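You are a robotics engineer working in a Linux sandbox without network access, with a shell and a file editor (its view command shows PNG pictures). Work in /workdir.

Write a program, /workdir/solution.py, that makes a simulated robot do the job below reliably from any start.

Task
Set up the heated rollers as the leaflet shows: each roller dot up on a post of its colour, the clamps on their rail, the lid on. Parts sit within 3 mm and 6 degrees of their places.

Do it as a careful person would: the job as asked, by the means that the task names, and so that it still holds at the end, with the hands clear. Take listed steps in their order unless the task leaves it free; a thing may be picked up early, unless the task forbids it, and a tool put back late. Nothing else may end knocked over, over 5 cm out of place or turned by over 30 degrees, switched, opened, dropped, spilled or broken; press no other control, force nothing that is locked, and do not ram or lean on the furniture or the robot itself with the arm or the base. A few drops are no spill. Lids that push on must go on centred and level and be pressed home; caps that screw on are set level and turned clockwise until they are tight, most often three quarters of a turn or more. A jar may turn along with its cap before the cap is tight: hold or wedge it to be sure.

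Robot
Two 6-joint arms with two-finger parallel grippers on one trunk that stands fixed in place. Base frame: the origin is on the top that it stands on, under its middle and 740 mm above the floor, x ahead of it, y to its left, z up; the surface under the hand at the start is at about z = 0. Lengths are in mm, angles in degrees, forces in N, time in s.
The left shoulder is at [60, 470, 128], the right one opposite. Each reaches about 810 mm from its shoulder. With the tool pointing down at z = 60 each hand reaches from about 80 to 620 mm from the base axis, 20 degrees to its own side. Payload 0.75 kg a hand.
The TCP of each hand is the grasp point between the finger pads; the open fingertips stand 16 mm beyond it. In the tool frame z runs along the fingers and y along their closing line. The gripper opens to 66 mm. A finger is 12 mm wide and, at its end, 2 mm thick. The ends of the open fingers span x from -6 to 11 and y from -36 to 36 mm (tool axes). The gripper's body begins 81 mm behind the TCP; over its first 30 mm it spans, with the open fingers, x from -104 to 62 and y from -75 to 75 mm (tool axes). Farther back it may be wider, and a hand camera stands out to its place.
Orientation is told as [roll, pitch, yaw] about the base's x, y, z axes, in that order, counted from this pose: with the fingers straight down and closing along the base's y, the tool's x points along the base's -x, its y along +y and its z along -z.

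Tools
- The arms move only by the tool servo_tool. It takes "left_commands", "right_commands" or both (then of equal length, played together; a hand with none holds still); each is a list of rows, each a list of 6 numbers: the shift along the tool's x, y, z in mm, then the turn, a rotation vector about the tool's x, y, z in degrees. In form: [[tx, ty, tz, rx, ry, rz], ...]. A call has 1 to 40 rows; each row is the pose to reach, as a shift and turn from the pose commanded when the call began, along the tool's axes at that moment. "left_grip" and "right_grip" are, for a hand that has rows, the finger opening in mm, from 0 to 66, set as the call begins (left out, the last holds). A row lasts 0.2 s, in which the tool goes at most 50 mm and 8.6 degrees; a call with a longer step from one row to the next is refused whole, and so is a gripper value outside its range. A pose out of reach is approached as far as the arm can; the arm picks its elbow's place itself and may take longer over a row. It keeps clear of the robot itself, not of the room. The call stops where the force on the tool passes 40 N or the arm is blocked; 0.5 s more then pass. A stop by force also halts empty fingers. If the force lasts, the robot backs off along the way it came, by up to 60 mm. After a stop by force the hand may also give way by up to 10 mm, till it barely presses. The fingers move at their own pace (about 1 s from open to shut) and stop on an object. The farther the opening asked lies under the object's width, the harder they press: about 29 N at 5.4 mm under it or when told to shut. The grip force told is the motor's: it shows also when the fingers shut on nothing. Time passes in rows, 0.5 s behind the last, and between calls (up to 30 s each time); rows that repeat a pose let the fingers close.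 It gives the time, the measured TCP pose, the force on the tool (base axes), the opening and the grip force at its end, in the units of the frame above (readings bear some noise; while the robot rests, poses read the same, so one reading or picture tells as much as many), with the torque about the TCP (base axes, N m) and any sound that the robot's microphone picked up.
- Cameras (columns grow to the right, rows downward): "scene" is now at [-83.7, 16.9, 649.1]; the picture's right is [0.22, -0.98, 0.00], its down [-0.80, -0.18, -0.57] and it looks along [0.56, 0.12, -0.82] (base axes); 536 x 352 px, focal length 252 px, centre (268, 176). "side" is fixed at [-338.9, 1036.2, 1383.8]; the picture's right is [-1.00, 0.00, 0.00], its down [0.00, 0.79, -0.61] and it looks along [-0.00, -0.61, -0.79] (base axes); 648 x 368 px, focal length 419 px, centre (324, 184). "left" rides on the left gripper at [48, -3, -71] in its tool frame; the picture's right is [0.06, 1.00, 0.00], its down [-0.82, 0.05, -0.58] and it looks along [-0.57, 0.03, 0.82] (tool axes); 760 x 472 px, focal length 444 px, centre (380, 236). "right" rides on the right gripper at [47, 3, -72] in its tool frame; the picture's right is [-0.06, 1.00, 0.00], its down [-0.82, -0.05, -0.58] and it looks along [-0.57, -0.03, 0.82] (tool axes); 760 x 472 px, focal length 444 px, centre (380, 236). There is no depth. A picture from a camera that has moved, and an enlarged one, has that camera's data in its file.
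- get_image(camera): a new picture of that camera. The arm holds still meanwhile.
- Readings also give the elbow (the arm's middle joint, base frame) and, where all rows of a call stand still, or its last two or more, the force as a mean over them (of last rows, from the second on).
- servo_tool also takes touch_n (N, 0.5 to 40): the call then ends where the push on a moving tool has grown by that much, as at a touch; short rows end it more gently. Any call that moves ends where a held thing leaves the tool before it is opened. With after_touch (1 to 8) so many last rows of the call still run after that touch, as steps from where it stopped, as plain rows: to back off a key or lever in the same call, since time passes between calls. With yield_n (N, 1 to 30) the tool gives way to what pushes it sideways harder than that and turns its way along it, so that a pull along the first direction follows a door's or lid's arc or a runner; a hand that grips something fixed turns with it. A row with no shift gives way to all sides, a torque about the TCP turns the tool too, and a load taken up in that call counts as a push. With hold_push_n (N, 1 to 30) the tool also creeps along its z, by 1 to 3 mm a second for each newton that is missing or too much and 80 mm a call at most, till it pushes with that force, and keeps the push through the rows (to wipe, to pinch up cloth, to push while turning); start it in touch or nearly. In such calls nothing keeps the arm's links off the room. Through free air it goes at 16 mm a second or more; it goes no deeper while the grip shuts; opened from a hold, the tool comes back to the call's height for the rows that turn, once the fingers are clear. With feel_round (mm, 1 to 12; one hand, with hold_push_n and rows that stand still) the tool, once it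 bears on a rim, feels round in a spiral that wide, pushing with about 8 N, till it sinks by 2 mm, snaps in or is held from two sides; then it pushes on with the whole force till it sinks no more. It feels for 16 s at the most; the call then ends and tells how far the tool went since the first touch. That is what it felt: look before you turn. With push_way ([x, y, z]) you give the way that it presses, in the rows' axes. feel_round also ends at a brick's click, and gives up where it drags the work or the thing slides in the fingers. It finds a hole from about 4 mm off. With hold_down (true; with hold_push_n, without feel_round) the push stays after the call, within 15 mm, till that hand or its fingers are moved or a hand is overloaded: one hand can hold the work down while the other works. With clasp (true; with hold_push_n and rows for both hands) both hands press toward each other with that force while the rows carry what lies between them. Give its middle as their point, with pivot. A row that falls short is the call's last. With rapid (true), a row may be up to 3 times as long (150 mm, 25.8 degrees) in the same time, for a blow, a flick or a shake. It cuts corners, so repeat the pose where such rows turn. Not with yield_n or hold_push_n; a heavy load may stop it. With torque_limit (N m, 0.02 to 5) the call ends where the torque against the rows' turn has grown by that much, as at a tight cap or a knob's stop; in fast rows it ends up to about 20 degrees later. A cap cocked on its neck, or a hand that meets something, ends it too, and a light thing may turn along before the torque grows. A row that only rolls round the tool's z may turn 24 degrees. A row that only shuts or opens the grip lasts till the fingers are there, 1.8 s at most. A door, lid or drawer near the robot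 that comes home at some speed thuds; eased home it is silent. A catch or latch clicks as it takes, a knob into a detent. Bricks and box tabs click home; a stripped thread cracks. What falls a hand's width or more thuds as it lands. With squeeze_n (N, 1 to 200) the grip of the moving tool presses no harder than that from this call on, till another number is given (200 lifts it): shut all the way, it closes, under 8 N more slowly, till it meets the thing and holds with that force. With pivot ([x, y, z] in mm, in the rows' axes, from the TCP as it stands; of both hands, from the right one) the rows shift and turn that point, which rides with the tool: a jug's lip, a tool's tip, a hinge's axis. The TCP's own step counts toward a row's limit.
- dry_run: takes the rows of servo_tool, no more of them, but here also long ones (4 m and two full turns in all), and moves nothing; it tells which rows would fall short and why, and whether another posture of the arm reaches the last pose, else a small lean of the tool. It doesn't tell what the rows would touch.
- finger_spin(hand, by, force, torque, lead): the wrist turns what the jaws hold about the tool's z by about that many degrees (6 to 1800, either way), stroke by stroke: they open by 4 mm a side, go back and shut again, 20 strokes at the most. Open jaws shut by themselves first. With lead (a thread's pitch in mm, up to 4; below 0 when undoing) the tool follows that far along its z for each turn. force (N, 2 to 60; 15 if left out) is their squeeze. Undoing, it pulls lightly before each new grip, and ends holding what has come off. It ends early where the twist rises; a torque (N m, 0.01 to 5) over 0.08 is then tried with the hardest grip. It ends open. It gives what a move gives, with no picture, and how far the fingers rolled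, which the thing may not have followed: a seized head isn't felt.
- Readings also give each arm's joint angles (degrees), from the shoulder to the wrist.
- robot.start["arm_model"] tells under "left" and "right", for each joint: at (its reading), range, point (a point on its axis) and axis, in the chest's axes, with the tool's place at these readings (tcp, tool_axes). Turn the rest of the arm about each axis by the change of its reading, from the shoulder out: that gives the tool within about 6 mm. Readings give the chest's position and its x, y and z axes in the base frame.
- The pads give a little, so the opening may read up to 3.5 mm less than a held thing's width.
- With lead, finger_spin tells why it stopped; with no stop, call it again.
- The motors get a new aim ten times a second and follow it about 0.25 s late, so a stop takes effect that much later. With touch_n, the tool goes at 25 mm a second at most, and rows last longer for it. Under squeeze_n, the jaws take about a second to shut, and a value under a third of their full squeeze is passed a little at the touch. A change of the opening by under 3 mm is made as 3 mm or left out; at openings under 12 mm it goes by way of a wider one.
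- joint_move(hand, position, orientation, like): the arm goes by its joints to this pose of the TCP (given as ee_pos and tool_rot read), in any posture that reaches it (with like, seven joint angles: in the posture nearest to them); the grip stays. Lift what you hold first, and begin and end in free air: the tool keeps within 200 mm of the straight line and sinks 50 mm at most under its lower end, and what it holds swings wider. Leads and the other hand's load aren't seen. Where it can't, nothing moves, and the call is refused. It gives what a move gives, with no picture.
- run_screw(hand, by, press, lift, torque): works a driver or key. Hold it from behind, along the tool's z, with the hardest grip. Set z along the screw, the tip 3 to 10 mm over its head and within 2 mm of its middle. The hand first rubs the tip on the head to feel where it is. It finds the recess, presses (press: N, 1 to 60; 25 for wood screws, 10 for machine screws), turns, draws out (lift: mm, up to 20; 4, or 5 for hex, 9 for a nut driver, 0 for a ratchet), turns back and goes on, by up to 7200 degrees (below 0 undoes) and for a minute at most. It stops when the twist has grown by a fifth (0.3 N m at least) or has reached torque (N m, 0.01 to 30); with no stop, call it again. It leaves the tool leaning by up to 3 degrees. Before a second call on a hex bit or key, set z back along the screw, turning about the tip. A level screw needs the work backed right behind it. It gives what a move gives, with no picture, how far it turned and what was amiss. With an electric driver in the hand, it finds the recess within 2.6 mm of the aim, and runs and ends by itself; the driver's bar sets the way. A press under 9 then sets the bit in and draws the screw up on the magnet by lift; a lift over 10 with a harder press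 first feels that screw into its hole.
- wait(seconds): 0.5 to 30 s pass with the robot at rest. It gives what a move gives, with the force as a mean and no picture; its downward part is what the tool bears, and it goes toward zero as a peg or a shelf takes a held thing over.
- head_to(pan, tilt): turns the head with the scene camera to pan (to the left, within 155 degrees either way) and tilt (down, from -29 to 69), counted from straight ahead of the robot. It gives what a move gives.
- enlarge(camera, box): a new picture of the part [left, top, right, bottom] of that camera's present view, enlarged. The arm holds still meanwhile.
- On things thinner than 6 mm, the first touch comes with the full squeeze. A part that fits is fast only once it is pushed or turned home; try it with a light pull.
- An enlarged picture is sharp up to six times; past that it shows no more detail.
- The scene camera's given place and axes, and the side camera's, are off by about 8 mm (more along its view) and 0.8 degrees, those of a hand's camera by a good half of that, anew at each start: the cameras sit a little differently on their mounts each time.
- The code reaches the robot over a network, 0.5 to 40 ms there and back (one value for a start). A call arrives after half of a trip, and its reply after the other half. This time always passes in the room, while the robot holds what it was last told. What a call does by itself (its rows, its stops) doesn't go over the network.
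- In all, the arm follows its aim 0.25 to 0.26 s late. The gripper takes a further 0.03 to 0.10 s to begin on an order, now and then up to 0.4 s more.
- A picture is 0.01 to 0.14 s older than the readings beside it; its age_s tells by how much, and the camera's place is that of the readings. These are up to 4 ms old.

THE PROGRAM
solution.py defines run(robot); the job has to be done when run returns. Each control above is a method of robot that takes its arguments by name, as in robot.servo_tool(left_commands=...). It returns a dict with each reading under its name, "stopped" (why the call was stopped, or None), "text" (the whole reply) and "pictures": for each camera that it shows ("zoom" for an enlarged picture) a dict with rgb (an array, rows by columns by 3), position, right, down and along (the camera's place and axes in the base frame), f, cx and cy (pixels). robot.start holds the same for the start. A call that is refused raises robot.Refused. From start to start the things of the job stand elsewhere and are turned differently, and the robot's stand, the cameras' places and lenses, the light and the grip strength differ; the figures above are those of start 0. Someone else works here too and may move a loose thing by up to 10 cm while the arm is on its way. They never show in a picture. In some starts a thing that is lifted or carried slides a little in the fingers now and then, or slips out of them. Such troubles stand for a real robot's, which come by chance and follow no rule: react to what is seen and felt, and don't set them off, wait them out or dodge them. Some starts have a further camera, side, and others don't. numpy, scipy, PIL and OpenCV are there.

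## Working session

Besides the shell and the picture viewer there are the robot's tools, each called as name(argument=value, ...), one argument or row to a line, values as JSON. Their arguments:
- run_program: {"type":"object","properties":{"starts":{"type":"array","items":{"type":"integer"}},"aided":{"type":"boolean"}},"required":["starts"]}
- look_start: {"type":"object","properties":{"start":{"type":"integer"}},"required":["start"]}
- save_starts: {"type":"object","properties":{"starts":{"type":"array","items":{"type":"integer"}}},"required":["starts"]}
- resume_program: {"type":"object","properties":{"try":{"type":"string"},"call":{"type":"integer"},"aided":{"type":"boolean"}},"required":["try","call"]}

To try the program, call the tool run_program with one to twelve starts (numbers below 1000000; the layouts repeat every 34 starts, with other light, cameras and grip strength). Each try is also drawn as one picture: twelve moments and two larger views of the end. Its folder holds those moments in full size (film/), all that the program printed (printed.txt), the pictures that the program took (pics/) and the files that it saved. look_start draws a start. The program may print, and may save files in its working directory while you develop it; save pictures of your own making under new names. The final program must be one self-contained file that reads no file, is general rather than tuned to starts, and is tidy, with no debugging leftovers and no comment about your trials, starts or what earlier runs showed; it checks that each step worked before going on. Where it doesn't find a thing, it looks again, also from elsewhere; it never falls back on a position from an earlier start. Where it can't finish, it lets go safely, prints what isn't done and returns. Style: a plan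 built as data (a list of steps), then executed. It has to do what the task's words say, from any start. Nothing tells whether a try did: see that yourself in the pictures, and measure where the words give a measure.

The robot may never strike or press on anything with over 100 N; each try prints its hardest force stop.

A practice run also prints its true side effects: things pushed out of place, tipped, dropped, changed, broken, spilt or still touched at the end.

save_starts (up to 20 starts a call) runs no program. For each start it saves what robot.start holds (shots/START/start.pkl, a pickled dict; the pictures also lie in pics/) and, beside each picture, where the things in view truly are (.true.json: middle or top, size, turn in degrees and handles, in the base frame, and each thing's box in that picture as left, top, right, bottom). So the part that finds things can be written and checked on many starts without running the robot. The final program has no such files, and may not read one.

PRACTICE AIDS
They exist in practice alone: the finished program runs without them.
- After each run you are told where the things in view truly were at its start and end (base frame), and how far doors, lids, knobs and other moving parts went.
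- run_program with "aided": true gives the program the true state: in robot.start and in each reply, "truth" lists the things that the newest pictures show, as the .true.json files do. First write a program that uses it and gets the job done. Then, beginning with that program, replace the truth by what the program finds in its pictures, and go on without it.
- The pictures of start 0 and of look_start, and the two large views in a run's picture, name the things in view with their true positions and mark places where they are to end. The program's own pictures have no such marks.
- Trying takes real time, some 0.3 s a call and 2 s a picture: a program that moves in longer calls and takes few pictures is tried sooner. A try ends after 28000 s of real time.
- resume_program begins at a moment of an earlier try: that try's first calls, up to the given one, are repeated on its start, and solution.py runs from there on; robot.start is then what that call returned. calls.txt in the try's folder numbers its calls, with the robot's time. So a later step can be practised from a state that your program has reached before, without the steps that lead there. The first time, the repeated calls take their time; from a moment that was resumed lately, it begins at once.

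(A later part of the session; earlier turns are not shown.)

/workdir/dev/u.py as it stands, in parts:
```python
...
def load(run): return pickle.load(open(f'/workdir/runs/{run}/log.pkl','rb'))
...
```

```bash
cd /workdir && cat src/10_vision.py
```

```text
# ---------------------------------------------------------------- pictures

# Colours as (log red/green, log blue/green) in a picture that is balanced on the table's wood.
WOOD = np.array([1.13, 1., 0.8])
TINTS = {'purple': (0.26, 0.48), 'pink': (0.45, 0.15), 'teal': (-0.75, -0.03), 'red': (1., 0.),
         'clamp': (0.2, -1.1)}


def chroma(rgb):
    light = np.log(np.maximum(rgb, 0) + 4)
    return light[..., 0] - light[..., 1], light[..., 2] - light[..., 1]


def share(rgb, colour):
    """How much each pixel looks like that colour, from 0 to 1."""
    if colour == 'finger':
        return np.clip((62 - rgb.max(-1)) / 16, 0, 1)
    u, v = chroma(rgb)
    if colour == 'lid':
        return np.clip((u + v + 0.02) / 0.1, 0, 1) * np.clip((u - 0.07) / 0.06, 0, 1) * (rgb.max(-1) > 35)
    tu, tv = TINTS[colour]
    size = np.hypot(tu, tv)
    along, across = (u * tu + v * tv) / size, np.abs(u * tv - v * tu) / size
    return (np.clip((along / size - 0.35) / 0.35, 0, 1) * np.clip((0.14 + 0.3 * along - across) / 0.08, 0, 1)
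            * (rgb.max(-1) > 22))


def camera_pose(picture):
    """The pose that the robot gives for a picture's camera."""
    left, _, right = np.linalg.svd(np.c_[picture['right'], picture['down'], picture['along']])
    return pose(picture['position'], left @ right)


class View:
    """A colour-balanced picture with the pose of its camera."""

    def __init__(self, picture, camera, gain=1.):
        self.rgb = (picture['rgb'] * gain).astype(np.float32)
        self.camera = camera
        self.f, self.centre = picture['f'], np.array([picture['cx'], picture['cy']])
        self.size = np.array(self.rgb.shape[1::-1])

    def project(self, points, camera=None):
        camera = self.camera if camera is None else camera
        local = (np.asarray(points, float) - camera[:3, 3]) @ camera[:3, :3]
        return self.f * local[..., :2] / np.maximum(local[..., 2:], 1) + self.centre

    def rays(self, pixels):
        local = (np.asarray(pixels, float) - self.centre) / self.f
        return np.concatenate([local, np.ones_like(local[..., :1])], -1) @ self.camera[:3, :3].T

    def on_level(self, pixels, z):
        rays = self.rays(pixels)
        return self.camera[:3, 3] + rays * (z - self.camera[2, 3]) / np.minimum(rays[..., 2:], -1e-3)

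    def scale(self, point):
        """Pixels per mm at that point."""
        return self.f / max((point - self.camera[:3, 3]) @ self.camera[:3, 2], 1)

    def shows(self, pixels, margin=0):
        return ((pixels > margin) & (pixels < self.size - margin)).all(-1)

    def sample(self, pixels):
        """The colours at a two-dimensional array of pixels; black outside the picture."""
        at = np.clip(pixels - 0.5, -9, 9999).astype(np.float32)
        return cv2.remap(self.rgb, at[..., 0], at[..., 1], cv2.INTER_LINEAR)

    def mask(self, colour):
        return (share(cv2.GaussianBlur(self.rgb, (0, 0), 0.8), colour) > 0.5).astype(np.uint8)

    def silhouette(self, shape, T, grow=0):
        out = np.zeros(self.rgb.shape[:2], np.uint8)
        for piece in shape:
            at = np.clip(self.project(apply(T, piece)) - 0.5, -4000, 4000)
            cv2.fillConvexPoly(out, cv2.convexHull(np.round(at * 8).astype(np.int32)), 1, shift=3)
        return cv2.dilate(out, np.ones((2 * grow + 1,) * 2, np.uint8)) if grow else out


def white_balance(picture):
    """The gains that give the table's wood its usual colour and brightness."""
    view = View(picture, camera_pose(picture))
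    rgb = view.rgb[::3, ::3]
    spot = view.on_level(np.stack(np.meshgrid(np.arange(rgb.shape[1]), np.arange(rgb.shape[0])), -1) * 3, 0)
    bright = rgb.sum(-1) > 0.45 * np.percentile(rgb.sum(-1), 90)
    table = rgb[bright & (spot[..., 0] > 40) & (spot[..., 0] < 600) & (np.abs(spot[..., 1]) < 540)]
    yellow = (table[:, 0] + table[:, 1] + 4) / (table[:, 2] + 2)
    return WOOD * 125 / np.median(table[yellow >= np.median(yellow)], 0)


def scene_picture(robot, area, zoom=4):
    """The scene camera's picture, scaled up, with enlargements pasted in where it shows these points."""
    whole = robot.get_image(camera='scene')['pictures']['scene']
    view = View(whole, camera_pose(whole))
    rgb = cv2.resize(view.rgb, None, fx=zoom, fy=zoom, interpolation=cv2.INTER_CUBIC)
    tile, pixels = view.size // zoom, view.project(area)
    counts = np.minimum(np.ceil(np.ptp(pixels, axis=0) / tile - 0.15), zoom).astype(int)
    first = np.clip((pixels.min(0) + pixels.max(0) - counts * tile) // 2, 0, view.size - counts * tile).astype(int)
    for index in np.ndindex(*counts):
        (left, top), (right, bottom) = first + index * tile, first + index * tile + tile
        part = robot.enlarge(camera='scene', box=[int(v) for v in (left, top, right, bottom)])['pictures']['zoom']['rgb']
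        patch = rgb[top * zoom:bottom * zoom, left * zoom:right * zoom]
        patch[:] = cv2.resize(part, patch.shape[1::-1]) * patch.mean((0, 1)) / part.mean((0, 1))
    return dict(whole, rgb=rgb, **{key: whole[key] * zoom for key in ('f', 'cx', 'cy')})


def find_edges(view, pixels, normals, colour, reach, hidden=True):
    """How far along each normal the colour ends, in pixels; NaN where it doesn't, or where a finger hides it."""
    steps = np.arange(-reach - 3, reach + 3.1, 0.5)
    spots = pixels[:, None] + steps[None, :, None] * normals[:, None]
    profile = view.sample(spots)
    inside = share(profile, colour)
    drop = (inside[:, :-10] + inside[:, 2:-8] - inside[:, 8:-2] - inside[:, 10:]) / 2
    first = (drop - 0.25 * np.abs(steps[5:-5]) / reach).argmax(1)
    rows = np.arange(len(pixels))
    good = drop[rows, first] > 0.5
    first = first + 1
    for _ in range(3):
        window = profile[rows[:, None], first[:, None] + np.arange(9)]
        contrast = window[:, 0] - window[:, 8]
        mix = ((window[:, 1:8] - window[:, 8:]) * contrast[:, None]).sum(-1) / ((contrast ** 2).sum(-1)[:, None] + 1)
        found = steps[first] + (np.clip(mix, -0.2, 1.2).sum(1) + 0.5) / 2
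        first = np.clip(np.round((found - steps[0]) * 2).astype(int) - 4, 0, len(steps) - 9)
    good &= view.shows(pixels + found[:, None] * normals, 3) & (np.linalg.norm(contrast, axis=1) > 12)
    if hidden:
        beyond = window[:, 8]
        good &= (beyond.max(-1) > 55) | (share(beyond, 'purple') + share(beyond, 'teal') > 0.9)
    return np.where(good, found, np.nan)


def rim(view, points):
    """The pixels of a closed convex curve, with their outward normals."""
    pixels = view.project(points)
    along = unit(np.roll(pixels, -1, 0) - np.roll(pixels, 1, 0))
    normals = np.c_[along[:, 1], -along[:, 0]]
    return pixels, normals * np.sign((normals * (pixels - pixels.mean(0))).sum())


def outline(view, shape, T, spacing=4.):
    """Points of a shape of convex pieces that lie on its outline, with their outward normals in the picture."""
    points, normals, hulls = [], [], []
    for piece in shape:
        pixels = np.clip(view.project(apply(T, piece)), -9999, 9999)
        order = cv2.convexHull(pixels.astype(np.float32), returnPoints=False).ravel()
        hull, solid = pixels[order], piece[order]
        edges = np.roll(hull, -1, 0) - hull
        outward = unit(np.c_[edges[:, 1], -edges[:, 0]])
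        outward *= np.sign((outward * (hull - hull.mean(0))).sum())
        run = np.r_[0, np.cumsum(np.linalg.norm(edges, axis=1))]
        at = np.arange(spacing / 2, run[-1], max(spacing, run[-1] / 400))
        k = np.searchsorted(run, at) - 1
        part = ((at - run[k]) / (run[k + 1] - run[k]))[:, None]
        points.append(solid[k] + part * (np.roll(solid, -1, 0)[k] - solid[k]))
        normals.append(outward[k])
        hulls.append((outward, (outward * hull).sum(1)))
    points, normals = np.concatenate(points), np.concatenate(normals)
    pixels = view.project(apply(T, points))
    keep = view.shows(pixels, 3)
    for outward, limit in hulls if len(hulls) > 1 else ():
        for beyond in (1, 4):
            keep &= ((pixels + beyond * normals) @ outward.T > limit).any(1)
    return points[keep], normals[keep]


@dataclass
class Mark:
    """A ring round a post or the dot on a roller, seen at that pixel."""
    ring: bool
    colour: str
    pixel: np.ndarray
    radius: float = 0.


def find_dots(view):
    """The red dots that show whole in their white halo, with the colour of the roller round them."""
    smooth = cv2.GaussianBlur(view.rgb, (0, 0), 0.7)
    green = np.log(smooth[..., 1] + 5)
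    red = np.log(smooth[..., 0] + 5) - green
    kernel = np.ones((45, 45), np.uint8)
    blobs = ((cv2.morphologyEx(green, cv2.MORPH_BLACKHAT, kernel) > 0.4) & (red > 0.4)
             & (smooth[..., 0] > 1.45 * smooth[..., 2]))
    count, labels, stats, _ = cv2.connectedComponentsWithStats(blobs.astype(np.uint8), connectivity=4)
    around = circle(1, count=24)[:, :2]
    marks = []
    for i in range(1, count):
        x, y, w, h, area = stats[i]
        if not 6 <= area < 1800 or area < 0.45 * w * h or not view.shows(np.array([[x, y], [x + w, y + h]]), 4).all():
            continue
        box = np.s_[y - 2:y + h + 2, x - 2:x + w + 2]
        near = cv2.dilate((labels[box] == i).astype(np.uint8), np.ones((3, 3), np.uint8)) > 0
        patch = smooth[box][..., 1]
        dark, light = np.percentile(patch[near], [5, 97])
        moments = cv2.moments((np.clip((light - patch) / (light - dark + 1) * 1.5 - 0.25, 0, 1) * near).astype(np.float32))
        pixel = np.array([moments['m10'], moments['m01']]) / moments['m00'] + [x - 1.5, y - 1.5]
        spread, axes = np.linalg.eigh(np.array([[moments['mu20'], moments['mu11']],
                                                [moments['mu11'], moments['mu02']]]) / moments['m00'])
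        if spread[0] < 0.08 * spread[1]:
            continue
        radii = np.sqrt(spread / np.sqrt(spread.prod()) * moments['m00'] / np.pi)
        halo, face = view.sample(pixel + np.array([1.42, 2.55])[:, None, None] * ((around * radii) @ axes.T))
        pale = halo[:, 1]
        if pale.min() < max(0.6 * np.median(pale), 1.25 * dark) or np.median(chroma(halo)[0]) > 0.33:
            continue
        votes = {colour: share(face, colour).mean() for colour in ROLLER_RADIUS}
        marks.append(Mark(False, max(votes, key=votes.get) if max(votes.values()) > 0.4 else '', pixel, radii[1]))
    return marks


def ring_centre(view, colour, centre):
    """The pixel of the middle of the ring that lies near that point, or None if too little of it shows."""
    scale = view.scale(centre)
    pixels, normals = rim(view, centre + circle(RING_RADIUS[colour], count=40))
    middle = view.project(centre)
    model = np.c_[normals, ((pixels - middle) * normals).sum(1)]
    fit = np.zeros(3)
    for reach in (max(3, round(2.5 * scale)), 2):
        seen = model @ fit + find_edges(view, pixels + (model @ fit)[:, None] * normals, normals, colour, reach)
        good = ~np.isnan(seen)
        if good.sum() < 15:
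            return None
        rows, seen, weight = model[good], seen[good], np.ones(good.sum())
        for _ in range(6):
            fit = np.linalg.solve(rows.T @ (rows * weight[:, None]) + np.diag([1e-3, 1e-3, 150]), rows.T @ (seen * weight))
            weight = 1 / (1 + ((rows @ fit - seen) / 0.4) ** 2)
    if (weight > 0.4).sum() < 15 or abs(fit[2]) > 0.15:
        return None
    return middle + fit[:2]


def find_rings(view, around, half):
    """The rings within a square of the deck's level, found in a picture of that level from above."""
    steps = np.arange(-half, half + 0.5)
    grid = np.stack([*np.meshgrid(around[0] + steps, around[1] + steps), np.full((len(steps),) * 2, DECK_Z)], -1)
    above = view.sample(view.project(grid))
    coloured = np.clip(np.hypot(*chroma(above)) / 0.2 - 1, 0, 1).astype(np.float32)
    distance = np.hypot(*np.mgrid[-17:18, -17:18])
    marks = []
    for colour, radius in RING_RADIUS.items():
        band = (distance > radius - 3.5) & (distance <= radius)
        core, deck = distance < radius - 4.5, (distance > radius + 1.5) & (distance < radius + 4.5)
        score = (cv2.filter2D(share(above, colour).astype(np.float32), -1, band / band.sum() - deck / deck.sum())
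                 - cv2.filter2D(coloured, -1, core / core.sum()))
        for row, column in np.argwhere((score > 0.2) & (score >= cv2.dilate(score, np.ones((21, 21), np.uint8)))):
            pixel = ring_centre(view, colour, grid[row, column])
            if pixel is not None and all(np.linalg.norm(pixel - m.pixel) > 4 for m in marks):
                marks.append(Mark(True, colour, pixel))
    return marks


def shape_edges(view, kind, T, reach):
    """Points of a thing's model at T, each with the pixel of the edge that is seen for it and the edge's normal."""
    points, normals = outline(view, SHAPES[kind], T)
    curves = [(points, normals, kind, reach)]
    top = apply(T, ROLLER_HEIGHT * UP)
    if kind in ROLLER_RADIUS and angle_between(T[:3, 2], view.camera[:3, 3] - top) < 72 and view.scale(top) > 2:
        for radius, colour, sign in ((DOT_RADIUS, 'red', 1), (HALO_RADIUS, kind, -1)):
            curve = circle(radius, ROLLER_HEIGHT, 60)
            curves.append((curve, sign * rim(view, apply(T, curve))[1], colour, min(reach, view.scale(top))))
    found = []
    for points, normals, colour, span in curves:
        if len(points):
            pixels = view.project(apply(T, points))
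            along = find_edges(view, pixels, normals, colour, round(span))
            found.append(np.c_[points, pixels + along[:, None] * normals, normals][~np.isnan(along)])
    return np.concatenate(found) if found else np.zeros((0, 7))


def fit_shape(views, kind, T, frame, sigma, reaches=(14, 7, 3)):
    """The pose near T at which a thing's edges match the pictures, and how many edge points agree with it.

    sigma tells how far the pose may leave T: along the frame's axes in mm, about them in degrees.
    """
    x, agree, local = np.zeros(6), 0, inv(frame) @ T

    def placed(x):
        return frame @ nudge(np.eye(4), x * sigma) @ local

    for reach in reaches:
        edges = [shape_edges(view, kind, placed(x), reach) for view in views]
        if sum(map(len, edges)) < 12:
            return T, 0

        def misses(x):
            at = placed(x)
            return np.concatenate([((view.project(apply(at, e[:, :3])) - e[:, 3:5]) * e[:, 5:]).sum(1)
                                   for view, e in zip(views, edges)])

        tolerance = max(0.7, reach / 5)
        for _ in range(6):
            miss = misses(x)
            slope = np.stack([(misses(x + 0.01 * step) - miss) / 0.01 for step in np.eye(6)], 1)
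            weighted = slope.T / (tolerance ** 2 + miss ** 2) / 2
            x = x - np.linalg.solve(weighted @ slope + np.eye(6), weighted @ miss + x)
        agree = int((np.abs(misses(x)) < 1.5).sum())
    return placed(x), agree
```

```bash
cd /workdir && cat src/20_model.py src/30_arm.py
```

```text
# ---------------------------------------------------------------- the arms' geometry and its errors

UPPER_ARM, ELBOW_OFFSET, FOREARM, HAND = 300., 60., 300., 199.8
TOOL_AT_ZERO = np.array([[0., 0, 1], [0, 1, 0], [-1, 0, 0]])
TOOL_DOWN = np.diag([-1., 1., -1.])

# What is unknown about an arm: joint offsets, flex under its weight, the seat of its base, the camera's mount.
ARM_SIGMA = np.r_[1, 1, 1.5, 2.5, 2.5, 2.5, 0.1, 0.1, 3, 3, 2, 0.3, 0.3, 0.3, 5, 5, 6, 0.6, 0.6, 0.6]
JITTER_SIGMA = (0.45, 0.45, 0.45, 0.12, 0.12, 0.22)
SCENE_SIGMA = (8, 8, 10, 0.9, 0.9, 0.9)


def tool_pose(position, yaw, lean=0.):
    """The tool pointing down with its camera looking toward yaw, its fingers leaning that way by lean."""
    return pose(position, rz(yaw) @ ry(-lean) @ TOOL_DOWN)


def weight_torques(q):
    """Roughly the arm's weight about each joint, in N m."""
    _, lift, fold, roll, pitch, _ = np.moveaxis(q, -1, 0)
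    slope = lift + fold - np.pi / 2
    elbow = 3.5 * np.cos(slope) + 0.66 * (np.cos(slope) * np.cos(pitch) - np.sin(slope) * np.sin(pitch) * np.cos(roll))
    torques = np.zeros(np.shape(q))
    torques[..., 1], torques[..., 2] = elbow + 5.7 * np.sin(lift + 0.2), elbow
    return torques


class Chain:
    """One arm's kinematics, as drawn and with its errors."""

    def __init__(self, shoulder):
        self.shoulder = np.array(shoulder, float)

    def forward(self, q):
        waist, lift, fold, roll, pitch, spin = np.moveaxis(q, -1, 0)
        elbow = self.shoulder + rz(waist) @ ry(lift) @ [ELBOW_OFFSET, 0, UPPER_ARM]
        forearm = rz(waist) @ ry(lift + fold - np.pi / 2)
        R = forearm @ rx(roll) @ ry(pitch) @ rx(spin) @ TOOL_AT_ZERO
        return pose(elbow + FOREARM * forearm[..., 0] + HAND * R[..., 2], R)

    def inverse(self, T):
        """The joint angles with the elbow up; the arm is stretched out if T is beyond its reach."""
        w = T[..., :3, 3] - HAND * T[..., :3, 2] - self.shoulder
        upper, bend = np.hypot(UPPER_ARM, ELBOW_OFFSET), np.arctan2(ELBOW_OFFSET, UPPER_ARM)
        span = np.clip(np.linalg.norm(w, axis=-1), 20., upper + FOREARM - 1e-3)
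        waist = heading(w)
        lift = (angle_between(w, UP) * DEG - bend
                - np.arccos((upper ** 2 + span ** 2 - FOREARM ** 2) / (2 * upper * span)))
        fold = np.pi + bend - np.arccos((upper ** 2 + FOREARM ** 2 - span ** 2) / (2 * upper * FOREARM))
        N = ry(np.pi / 2 - lift - fold) @ rz(-waist) @ T[..., :3, :3] @ TOOL_AT_ZERO.T
        return np.stack([waist, lift, fold, np.arctan2(N[..., 1, 0], -N[..., 2, 0]),
                         np.arccos(np.clip(N[..., 0, 0], -1, 1)), np.arctan2(N[..., 0, 1], N[..., 0, 2])], -1)

    @staticmethod
    def offsets(q, errors):
        return (errors[:6] + np.r_[0, errors[6:8], 0, 0, 0] * (weight_torques(q) - [0, 6, 3.5, 0, 0, 0])) * DEG

    def seat(self, errors):
        return nudge(pose(self.shoulder), errors[8:14]) @ pose(-self.shoulder)

    def true_pose(self, q, errors):
        """Where the tool truly is when the joints read q."""
        return self.seat(errors) @ self.forward(q + self.offsets(q, errors))

    def reading_for(self, T, errors):
        """What the joints read when the tool truly is at T."""
        q = self.inverse(inv(self.seat(errors)) @ T)
        return q - self.offsets(q - self.offsets(q, errors), errors)


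class Belief:
    """A joint Gaussian over named vectors, corrected by an iterated Kalman step that discounts outliers."""

    def __init__(self):
        self.mean, self.cov, self.slots = np.zeros(0), np.zeros((0, 0)), {}

    def __getitem__(self, name):
        return self.mean[self.slots[name]]

    def put(self, name, mean, sigma):
        if name not in self.slots:
            self.slots[name] = len(self.mean) + np.arange(len(mean))
            self.mean, self.cov = np.r_[self.mean, mean], np.pad(self.cov, (0, len(mean)))
        slot = self.slots[name]
        self.mean[slot] = mean
        self.cov[slot], self.cov[:, slot] = 0, 0
        self.loosen(name, sigma)

    def loosen(self, name, sigma):
        self.cov[self.slots[name], self.slots[name]] += np.square(sigma)

    def solve(self, names, misses):
        """The corrected mean and covariance; misses gives, from a dict of values, one row in sigmas per sighting."""
        slots = np.concatenate([self.slots[name] for name in names])
        cuts = np.cumsum([len(self.slots[name]) for name in names])[:-1]

        def at(x):
            return misses(dict(zip(names, np.split(x, cuts))))

        prior, mean = self.mean[slots], self.mean
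        for step in range(8):
            x = mean[slots]
            miss = at(x)
            if step in (0, 1, 2, 4):
                slope = np.stack([(at(x + 1e-3 * e) - miss).ravel() / 1e-3 for e in np.eye(len(x))], 1)
            noise = np.repeat(1 + (step > 1) * (miss ** 2).sum(1) / 6, miss.shape[1])
            cross = self.cov[:, slots] @ slope.T
            gain = np.linalg.solve(slope @ cross[slots] + np.diag(noise), cross.T).T
            mean = self.mean - gain @ (miss.ravel() + slope @ (prior - x))
        cov = self.cov - gain @ cross.T
        return mean, (cov + cov.T) / 2


def match_points(seen, known, alike, gate, tolerance):
    """Pairs (seen, known) of plane points that agree after one small shift and turn.

    Points are complex numbers; seen[i, j] is mark i on the level of known point j.
    """
    apart = np.where(alike, np.abs(seen - known), np.inf)
    best, best_score = [], 0
    for i, j in np.argwhere(apart < gate):
        moved = known + seen[i, j] - known[j]
        for slack in (2, 1.4, 1):
            gap = np.where(alike, np.abs(seen - moved), np.inf)
            rows = np.flatnonzero(gap.min(1) < slack * tolerance)
            columns = gap[rows].argmin(1)
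            if len(rows) >= 3:
                a, b = known[columns], seen[rows, columns]
                spin = np.vdot(a - a.mean(), b - b.mean()) / (np.vdot(a - a.mean(), a - a.mean()) + 1e-9)
                if abs(spin - 1) < 0.2:
                    moved = b.mean() + spin * (known - a.mean())
        score = (1 - (gap[rows, columns] / tolerance) ** 2 / 2).sum() - apart[i, j] / gate
        if score > best_score:
            best, best_score = list(zip(rows, columns)), score
    return best


# ---------------------------------------------------------------- moving an arm

PLAY = np.array([0.27, 0.28, 0.3, 0.05, 0.12, 0.23]) * DEG  # how far each joint trails its command unloaded,
PLAY_PER_NM = 0.045 * DEG                                   # how that grows with the weight it bears,
SAG_PER_NM = 0.155 * DEG                                    # and how far it yields to that weight
ROW_SHIFT, ROW_TURN = 36., 6.5


def play(q):
    return PLAY + PLAY_PER_NM * weight_torques(q)


class Arm:
    """One arm.  Poses are true ones, as far as the belief knows the arm's errors; q are the joints' readings."""

    def __init__(self, robot, name, belief):
        self.robot, self.name, self.belief = robot, name, belief
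        self.side = 1 if name == 'left' else -1
        model = robot.start['arm_model'][name]
        self.chain = Chain(np.add(robot.start['chest position'], model['point'][1]))
        self.limits = np.delete(model['range'], 2, axis=0) * DEG
        self.slack = np.zeros(6)
        self.note(robot.start)
        picture = robot.start['pictures'][name]
        self.mount = inv(self.chain.forward(self.q)) @ camera_pose(picture)
        self.gain = white_balance(picture)
        belief.put(name, np.zeros(len(ARM_SIGMA)), ARM_SIGMA)

    def note(self, reply):
        R = Rotation.from_euler('xyz', reply[f'{self.name}_tool_rot'], degrees=True).as_matrix()
        self.q = self.chain.inverse(pose(reply[f'{self.name}_ee_pos'], R @ TOOL_DOWN))
        self.opening = reply[f'{self.name}_gripper_width']

    def tool(self, q=None):
        return self.chain.true_pose(self.q if q is None else q, self.belief[self.name])

    def camera(self, errors):
        return self.chain.true_pose(self.q, errors) @ nudge(self.mount, errors[14:])

    def joints(self, T):
        return self.chain.reading_for(T, self.belief[self.name])

    def command(self, q, slack):
        return self.chain.forward(q + slack - SAG_PER_NM * weight_torques(q))

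    def servo(self, rows, **options):
        reply = self.robot.servo_tool(**{f'{self.name}_commands': np.round(rows, 3).tolist()}, **options)
        self.note(reply)
        return reply['stopped']

    def follow(self, path, pace=1., bold=1., opening=None):
        """Go along a dense path of joint readings, leading each joint by its play; tell why it stopped, if it did.

        bold is the share of the play by which a joint is led when it turns round.
        """
        poses = self.chain.forward(path)
        steps = inv(poses[:-1]) @ poses[1:]
        run = np.r_[0, np.cumsum(np.maximum(np.linalg.norm(steps[:, :3, 3], axis=1) / ROW_SHIFT,
                                            np.linalg.norm(turn_of(steps), axis=1) / DEG / ROW_TURN) / pace + 1e-9)]
        count = int(run[-1]) + 2
        speed = np.minimum(np.minimum(np.arange(count), np.arange(count)[::-1]) + 1, 2.)
        at = np.cumsum(speed) / speed.sum() * run[-1]
        stops = np.stack([np.interp(at, run, joint) for joint in path.T], 1)

        slack, commands, travelled = self.slack, [self.command(self.q, self.slack)], np.zeros(6)
        for last, stop in zip(np.r_[[self.q], stops], stops):
            step = stop - last
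            travelled = np.where(step * travelled < 0, 0, travelled) + step
            way = np.sign(travelled) * (np.abs(travelled) > 0.03 * DEG)
            slack = np.where(way != 0, way * np.maximum(way * slack, bold * play(stop)), slack)
            commands.append(self.command(stop, slack))
        commands = np.array(commands + commands[-1:])

        options = {} if opening is None else {f'{self.name}_grip': float(opening)}
        while len(commands) > 1:
            rows = inv(commands[0]) @ commands[1:41]
            rows = np.c_[rows[:, :3, 3], turn_of(rows) / DEG]
            rows = rows[np.maximum.accumulate(np.linalg.norm(rows[:, 3:], axis=1)) < 130]
            stopped = self.servo(rows, **options)
            if stopped:
                self.slack = np.zeros(6)
                return stopped
            commands = commands[len(rows):]
        self.slack = slack + path[-1] - self.q
        self.travelled = travelled
        return None

    def line(self, *poses):
        """The joint path that takes the tool in straight lines through these poses."""
        poses = (self.tool(),) + poses
        path = self.joints(np.array([between(A, B, part) for A, B in zip(poses, poses[1:])
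                                     for part in np.linspace(0, 1, 13)[1:]]))
        return np.r_[[self.q], path]

    def grip(self, opening):
        self.servo(np.zeros((1, 6)), **{f'{self.name}_grip': float(opening)})
```

```bash
cd /workdir && cat dev/e4.py dev/rec.py dev/u.py dev/t2.py dev/m6.py dev/s2.py dev/e6.py
```

```text
import pickle
class Rec:
    def __init__(s, robot): s.r=robot; s.start=robot.start; s.Refused=robot.Refused; s.log=[dict(robot.start,call=('start','',{}))]; s.tag=''
    def __getattr__(s,n):
        def f(**k):
            r=getattr(s.r,n)(**k); s.log.append(dict(r,call=(n,s.tag,k),pictures=r.get('pictures',{}))); return r
        return f
def run(robot):
    np.set_printoptions(precision=2,suppress=True,linewidth=200)
    robot=Rec(robot); B=Belief(); R=Arm(robot,'right',B); L=Arm(robot,'left',B); D=[]
    def rec(a,kind,q,s0,q0,st):
        D.append(dict(arm=a.name,kind=kind,q0=q0,target=q,q=a.q.copy(),s0=s0,s=a.slack.copy(),trav=a.travelled.copy()))
        if st: print(st)
    def travel(a,T):
        q=a.joints(T); s0=a.slack.copy(); q0=a.q.copy(); st=a.follow(np.linspace(a.q,q,40)); rec(a,'T',q,s0,q0,st)
        far=np.abs(a.travelled)>2*DEG; a.slack=np.where(far,np.sign(a.travelled)*PLAY,a.slack)
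        return a.tool()[:3,3]-T[:3,3]
    def glide(a,T,bold=1.,pace=.4):
        s0=a.slack.copy(); q0=a.q.copy(); st=a.follow(a.line(T),pace,bold); rec(a,'G',a.joints(T),s0,q0,st); return a.tool()[:3,3]-T[:3,3]
    rng=np.random.default_rng(0)
    for a in (R,L):
        for r,az,lean,dy in ((500,50,0,0),(330,20,0,40),(600,55,25,0),(520,65,10,-60),(640,60,35,10),(400,45,0,90),(250,40,0,0)):
            az=-a.side*az*DEG; P=a.chain.shoulder*[1,1,0]+[r*np.cos(az),r*np.sin(az),140]
            T=tool_pose(P,az+dy*DEG,lean*DEG)
            out=[travel(a,shifted(T,45*UP))]
            T=shifted(T,np.r_[rng.normal(0,1.5,2),0])
            for z in (24,12,5,5,-10): out.append(glide(a,shifted(T,z*UP),.75))
            out.append(glide(a,shifted(T,45*UP),1))
            print(a.name[0],r,' '.join('%.1f/%.1f'%(np.hypot(*e[:2]),e[2]) for e in out))
        travel(a,tool_pose([330,a.side*440,260],0))
    robot.tag='grip'
    travel(R,tool_pose([300,-150,200],0)); travel(L,tool_pose([300,200,190],-90*DEG,55*DEG))
    robot.get_image(camera='left'); robot.enlarge(camera='left',box=[230,60,530,246])
    travel(R,tool_pose([300,-150,200],-90*DEG)); robot.get_image(camera='left')
    travel(R,tool_pose([300,-150,200],90*DEG)); robot.get_image(camera='left')
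    pickle.dump(D,open('D.pkl','wb')); pickle.dump(robot.log,open('log.pkl','wb'))
import pickle
class Rec:
    def __init__(s, robot): s.r=robot; s.start=robot.start; s.Refused=robot.Refused; s.log=[dict(robot.start,call=('start','',{}))]; s.tag=''
    def __getattr__(s,n):
        def f(**k):
            r=getattr(s.r,n)(**k); s.log.append(dict(r,call=(n,s.tag,k),pictures=r.get('pictures',{}))); return r
        return f
import pickle, numpy as np, cv2
from scipy.spatial.transform import Rotation as Rot
from scipy.optimize import least_squares
np.set_printoptions(precision=2, suppress=True, linewidth=180)
R0 = np.diag([-1., 1., -1.])
def rpy2R(rpy): return Rot.from_euler('xyz', rpy, degrees=True).as_matrix() @ R0
def camR(p):
    M=np.c_[p['right'],p['down'],p['along']]; U,_,V=np.linalg.svd(M); return U@V
def proj(X,C,R,p):
    q=(np.asarray(X,float)-C)@R
    return np.stack([p['f']*q[...,0]/q[...,2]+p['cx'],p['f']*q[...,1]/q[...,2]+p['cy']],-1)
def load(run): return pickle.load(open(f'/workdir/runs/{run}/log.pkl','rb'))
def save(n,im): cv2.imwrite(f'/workdir/dev/{n}.png',np.ascontiguousarray(np.clip(im,0,255).astype(np.uint8)[...,::-1]))
def grid(ims,cols):
    ims=list(ims)
    while len(ims)%cols: ims.append(np.zeros_like(ims[0]))
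    return np.vstack([np.hstack(ims[i:i+cols]) for i in range(0,len(ims),cols)])
def pics(log,tag,cam):
    return [(r,r['pictures'][cam]) for r in log if r['call'][1]==tag and cam in r['pictures']]
from sol import *
from u import load,pics,save,grid,rpy2R
import pickle,time
np.set_printoptions(precision=2,suppress=True,linewidth=200)
def calib(run,H,verbose=True):
    L=load(run); B=Belief(); B.put('heater',np.array(H,float),(1,1,1)); st=L[0]; mounts={}; gains={}; ch={}
    T0=[t for t in st['truth'] if 'hair' in t['name'] and t['tilt']==0]
    for k,t in enumerate(T0): B.put(k,np.array(t['centre'][:2]+[64.]),(5,5,2.5))
    def read(r,h): return pose(r[h+'_ee_pos'],rpy2R(r[h+'_tool_rot']))
    for h in ('right','left'):
        B.put(h,np.zeros(20),ARM_SIGMA); ch[h]=Chain([60,470 if h=='left' else -470,128]); mounts[h]=inv(read(st,h))@camera_pose(st['pictures'][h]); gains[h]=white_balance(st['pictures'][h])
    def camf(h,r,e): return ch[h].true_pose(ch[h].inverse(read(r,h)),e)@nudge(mounts[h],e[14:])
    for h in ('right','left'):
        for n,(r,p) in enumerate(pics(L,'tray',h)[::3]+pics(L,'heat',h)):
            t0=time.time(); B.put('j',np.zeros(6),JITTER_SIGMA); v=View(p,camf(h,r,B[h]),gains[h]); ms=find_rings(v,H,190)+find_dots(v)
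            lm=[(True,c,'heater',np.array([x,y,DECK_Z+.2])) for c,x,y in POSTS]+[(False,t['name'].split()[1],k,None) for k,t in enumerate(T0)]
            def pts(val,ls): return np.array([apply(flat(val['heater'][0],val['heater'][1],val['heater'][2]*DEG),l[3]) if l[0] else val[l[2]] for l in ls])
            X=pts(B,lm); seen=np.array([[complex(*v.on_level(m.pixel,x[2])[:2]) for x in X] for m in ms]); alike=np.array([[m.ring==l[0] and m.colour==l[1] for l in lm] for m in ms])
            pr=match_points(seen,X[:,0]+1j*X[:,1],alike,45,10 if n<2 else 5)
            ls=[lm[j] for i,j in pr]; uv=np.array([ms[i].pixel for i,j in pr]); names=[h,'j','heater']+[l[2] for l in ls if not l[0]]
            def mis(val): return (v.project(pts(val,ls),nudge(camf(h,r,val[h]),val['j']))-uv)/.3
            pre=np.median(np.linalg.norm(mis(B),axis=1))*.3; B.mean,B.cov=B.solve(names,mis); e=np.linalg.norm(mis(B),axis=1)*.3
            if verbose and n<6 or e.max()>1.5: print(h,n,len(ms),len(pr),'pre %.1f post %.2f max %.2f'%(pre,np.median(e),e.max()),'j',B['j'],'%.2fs'%(time.time()-t0))
        print(B[h])
    print(B['heater'],np.array([B[k][2] for k in range(len(T0))]))
    return B,camf,mounts,gains
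if __name__=='__main__':
    calib('004_start13',(346,-47,180)); calib('004_start15',(317,50,98),False); calib('004_start3',(339,-35,-3),False)
from sol import *
import sol
from u import *
V,VR,gains,mounts,eL,eR=pickle.load(open('lidv.pkl','rb'))
def show(v,kind,T,box=None,sc=3):
    c=v.project(apply(T,MIDDLES[kind])).astype(int); r=box or 80
    im=cv2.resize(np.clip(v.rgb,0,255).astype(np.uint8),None,fx=sc,fy=sc,interpolation=cv2.INTER_CUBIC)
    pts,n=outline(v,SHAPES[kind],T,3)
    for q in v.project(apply(T,pts)): cv2.circle(im,tuple(np.round(q*sc-.5).astype(int)),1,(0,0,255),-1)
    for e in shape_edges(v,kind,T,3): cv2.circle(im,tuple(np.round(e[3:5]*sc-.5).astype(int)),1,(255,0,0),-1)
    im=np.pad(im,((r*sc,r*sc),(r*sc,r*sc),(0,0)))
    return im[c[1]*sc:(c[1]+2*r)*sc,c[0]*sc:(c[0]+2*r)*sc]
if __name__=='__main__':
    vs=[View(p,pose(C,R),gains['right']) for p,C,R in VR[:3]]
    T0=flat(339,-383,-15*DEG,4); F=pose(apply(T0,MIDDLES['clamp']))
    def pr(T,n): print(T[:3,3],turn_of(T)/DEG,n)
    T,n=fit_shape(vs,'clamp',T0,F,(5,5,3,3,3,10)); pr(T,n)
    ims=[]
    for v in vs:
        T1,n=fit_shape([v],'clamp',T0,F,(5,5,3,3,3,10)); pr(T1,n); ims.append(show(v,'clamp',T1))
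    ims+=[show(v,'clamp',T) for v in vs]
    save('g',grid(ims,3))
    vs=[View(p,pose(C,R),gains['left']) for p,C,R in V]
    T0=flat(344.6,293,27.9*DEG); F=pose(apply(T0,MIDDLES['lid']))
    for dims in ((143,73,77),(142,73,77),(143,72,77),(142,72,77),(143,73,76),(143,73,78),(142,73,76),(143,74,76),(144,74,76)):
        sol.LID_HALF=dims[:2]; sol.LID_HEIGHT=dims[2]; SHAPES['lid']=lid_shape()
        T,n=fit_shape(vs,'lid',T0,F,(5,5,.1,.1,.1,10))
        e=np.concatenate([((v.project(apply(T,e[:,:3]))-e[:,3:5])*e[:,5:]).sum(1) for v in vs for e in [shape_edges(v,'lid',T,4)]])
        print(dims,np.median(e).round(2),np.median(abs(e)).round(2),len(e),end=' '); pr(T,n)
from sol import *
from u import *
ims=[];ims2=[]
for s in (3,4,5,9,13,15,18):
    p,_=pickle.load(open(f'/workdir/runs/008_start{s}/scene.pkl','rb'))
    v=View(p,camera_pose(p),white_balance(p))
    im=np.clip(v.rgb*.6,0,255).astype(np.uint8).copy()
    for c,col in (('lid',(0,120,255)),('purple',(160,0,255)),('pink',(255,0,0)),('teal',(0,255,0)),('clamp',(255,255,0))): im[v.mask(c)>0]=col
    ims.append(cv2.resize(im[330:1150,250:1900],None,fx=.62,fy=.62,interpolation=cv2.INTER_AREA))
    u_,v_=chroma(cv2.GaussianBlur(v.rgb,(0,0),2))
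    c=np.stack([128+u_*300,128+0*u_,200+v_*400],-1)
    ims2.append(cv2.resize(np.clip(c,0,255).astype(np.uint8)[330:1150,250:1900],None,fx=.62,fy=.62,interpolation=cv2.INTER_AREA))
    for nm,P in (('wood',(120,-100,0)),('wood2',(150,250,0)),('wood3',(120,100,0)),('tray',(280,-340,4)),('tray',(460,-290,4))):
        q=v.project(np.array(P,float)).astype(int); print(nm,np.array([u_[q[1],q[0]],v_[q[1],q[0]]]),end=' ')
    print()
save('g',grid(ims[:6],2)); save('g2',grid(ims2[:6],2))
def run(robot):
    robot=Rec(robot); B=Belief(); arms=[Arm(robot,n,B) for n in ('right','left')]
    for a in arms: a.follow(np.linspace(a.q,a.joints(tool_pose([320,a.side*460,280],0)),40))
    robot.head_to(pan=0,tilt=56)
    p=scene_picture(robot,corners((50,510),(-460,290),(0,70)))
    p['rgb']=np.clip(p['rgb'],0,255).astype(np.uint8)
    pickle.dump((p,robot.start.get('truth')),open('scene.pkl','wb'))
    print(len(robot.log),[(round(q['pictures']['zoom']['cx'],1),round(q['pictures']['zoom']['cy'],1),q['call'][2]['box']) for q in robot.log[-2:]])
```

View /workdir/start0/pics/000_scene.png

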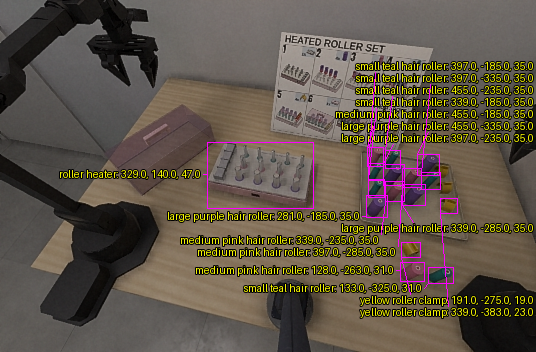

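```bash
cd /workdir && ls runs runs/008_start3 shots/0 shots/0/pics; python -c "
import json;d=json.load(open('shots/0/pics/000_scene.true.json'));print(json.dumps(d)[:1800])"; python -c "
import pickle;s=pickle.load(open('shots/0/start.pkl','rb'));print(s.keys());print(s['arm_model']['right'])"
```

```text
runs:
002_start0
003_start0
004_start13
004_start15
004_start3
005_start13
006_start0
006_start3
007_start0
008_start13
008_start15
008_start18
008_start3
008_start4
008_start5
008_start9

runs/008_start3:
calls.txt
film
film.png
pics
printed.txt
scene.pkl
solution.py

shots/0:
pics
start.pkl

shots/0/pics:
000_left.json
000_left.png
000_left.true.json
000_right.json
000_right.png
000_right.true.json
000_scene.json
000_scene.png
000_scene.true.json
000_side.json
000_side.png
000_side.true.json
{"time_s": 0.0, "things": [{"name": "roller heater", "centre": [329.0, 140.0, 47.0], "size": [286.0, 148.0, 94.0], "yaw": 89.0, "tilt": 0, "foot_top_z": [0.0, 94.0], "box": [207, 142, 313, 208]}, {"name": "large purple hair roller", "centre": [281.0, -185.0, 35.0], "size": [33.0, 33.0, 62.0], "yaw": 90.0, "tilt": 0, "foot_top_z": [4.0, 66.0], "box": [366, 195, 387, 217]}, {"name": "large purple hair roller", "centre": [397.0, -235.0, 35.0], "size": [33.0, 33.0, 62.0], "yaw": 90.0, "tilt": 0, "foot_top_z": [4.0, 66.0], "box": [383, 164, 404, 185]}, {"name": "large purple hair roller", "centre": [339.0, -285.0, 35.0], "size": [33.0, 33.0, 62.0], "yaw": 90.0, "tilt": 0, "foot_top_z": [4.0, 66.0], "box": [402, 184, 425, 205]}, {"name": "large purple hair roller", "centre": [455.0, -335.0, 35.0], "size": [33.0, 33.0, 62.0], "yaw": 90.0, "tilt": 0, "foot_top_z": [4.0, 66.0], "box": [417, 154, 439, 175]}, {"name": "medium pink hair roller", "centre": [455.0, -185.0, 35.0], "size": [27.0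, 27.0, 62.0], "yaw": 90.0, "tilt": 0, "foot_top_z": [4.0, 66.0], "box": [367, 147, 383, 166]}, {"name": "medium pink hair roller", "centre": [339.0, -235.0, 35.0], "size": [27.0, 27.0, 62.0], "yaw": 90.0, "tilt": 0, "foot_top_z": [4.0, 66.0], "box": [385, 181, 404, 201]}, {"name": "medium pink hair roller", "centre": [397.0, -285.0, 35.0], "size": [27.0, 27.0, 62.0], "yaw": 90.0, "tilt": 0, "foot_top_z": [4.0, 66.0], "box": [402, 168, 421, 187]}, {"name": "medium pink hair roller", "centre": [128.0, -263.0, 31.0], "size": [27.0, 27.0, 62.0], "yaw": 52.0, "tilt": 0, "foot_top_z": [0.0, 62.0], "box": [400, 262, 424, 281]}, {"name": "small teal hair roller", "centre": [339.0, -185.0, 35.0], "size": [21.0, 21.0, 62.0], "yaw": 90.0, "tilt": 0, "foot_top_z": [4.0, 66.0], "box": [368, 179, 384, 197]},
dict_keys(['stopped', 'text', 'time_s', 'left_ee_pos', 'left_tool_rot', 'left_force', 'left_torque', 'left_gripper_width', 'left_grasp_force', 'left_joint angles', 'left_elbow', 'right_ee_pos', 'right_tool_rot', 'right_force', 'right_torque', 'right_gripper_width', 'right_grasp_force', 'right_joint angles', 'right_elbow', 'chest position', 'chest axes', 'head pan, tilt', 'pictures', 'arm_model'])
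{'at': [14.05, -17.66, 0.0, 102.92, -0.12, 95.93, 14.07], 'range': [[-175.0, 175.0], [-104.0, 70.0], [0.0, 0.0], [2.0, 178.0], [-175.0, 175.0], [-105.0, 126.0], [-175.0, 175.0]], 'point': [[60.0, -470.0, -48.0], [60.0, -470.0, 0.0], [60.0, -470.0, 0.0], [26.8, -478.3, 304.0], [220.1, -429.9, 320.5], [316.8, -405.7, 328.7], [314.7, -406.5, 224.0]], 'axis': [[0.0, 0.0, 1.0], [-0.2427, 0.9701, 0.0], [0.0, 0.0, 0.0], [-0.2427, 0.9701, 0.0], [0.9668, 0.2419, 0.0826], [-0.2426, 0.9701, -0.0021], [-0.0197, -0.007, -0.9998]], 'slides': [False, False, False, False, False, False, False], 'tcp': [312.9, -407.2, 129.0], 'tool_axes': [[-0.9998, 0.0014, 0.0188], [0.0013, 1.0, -0.0071], [-0.0189, -0.007, -0.9998]]}
```

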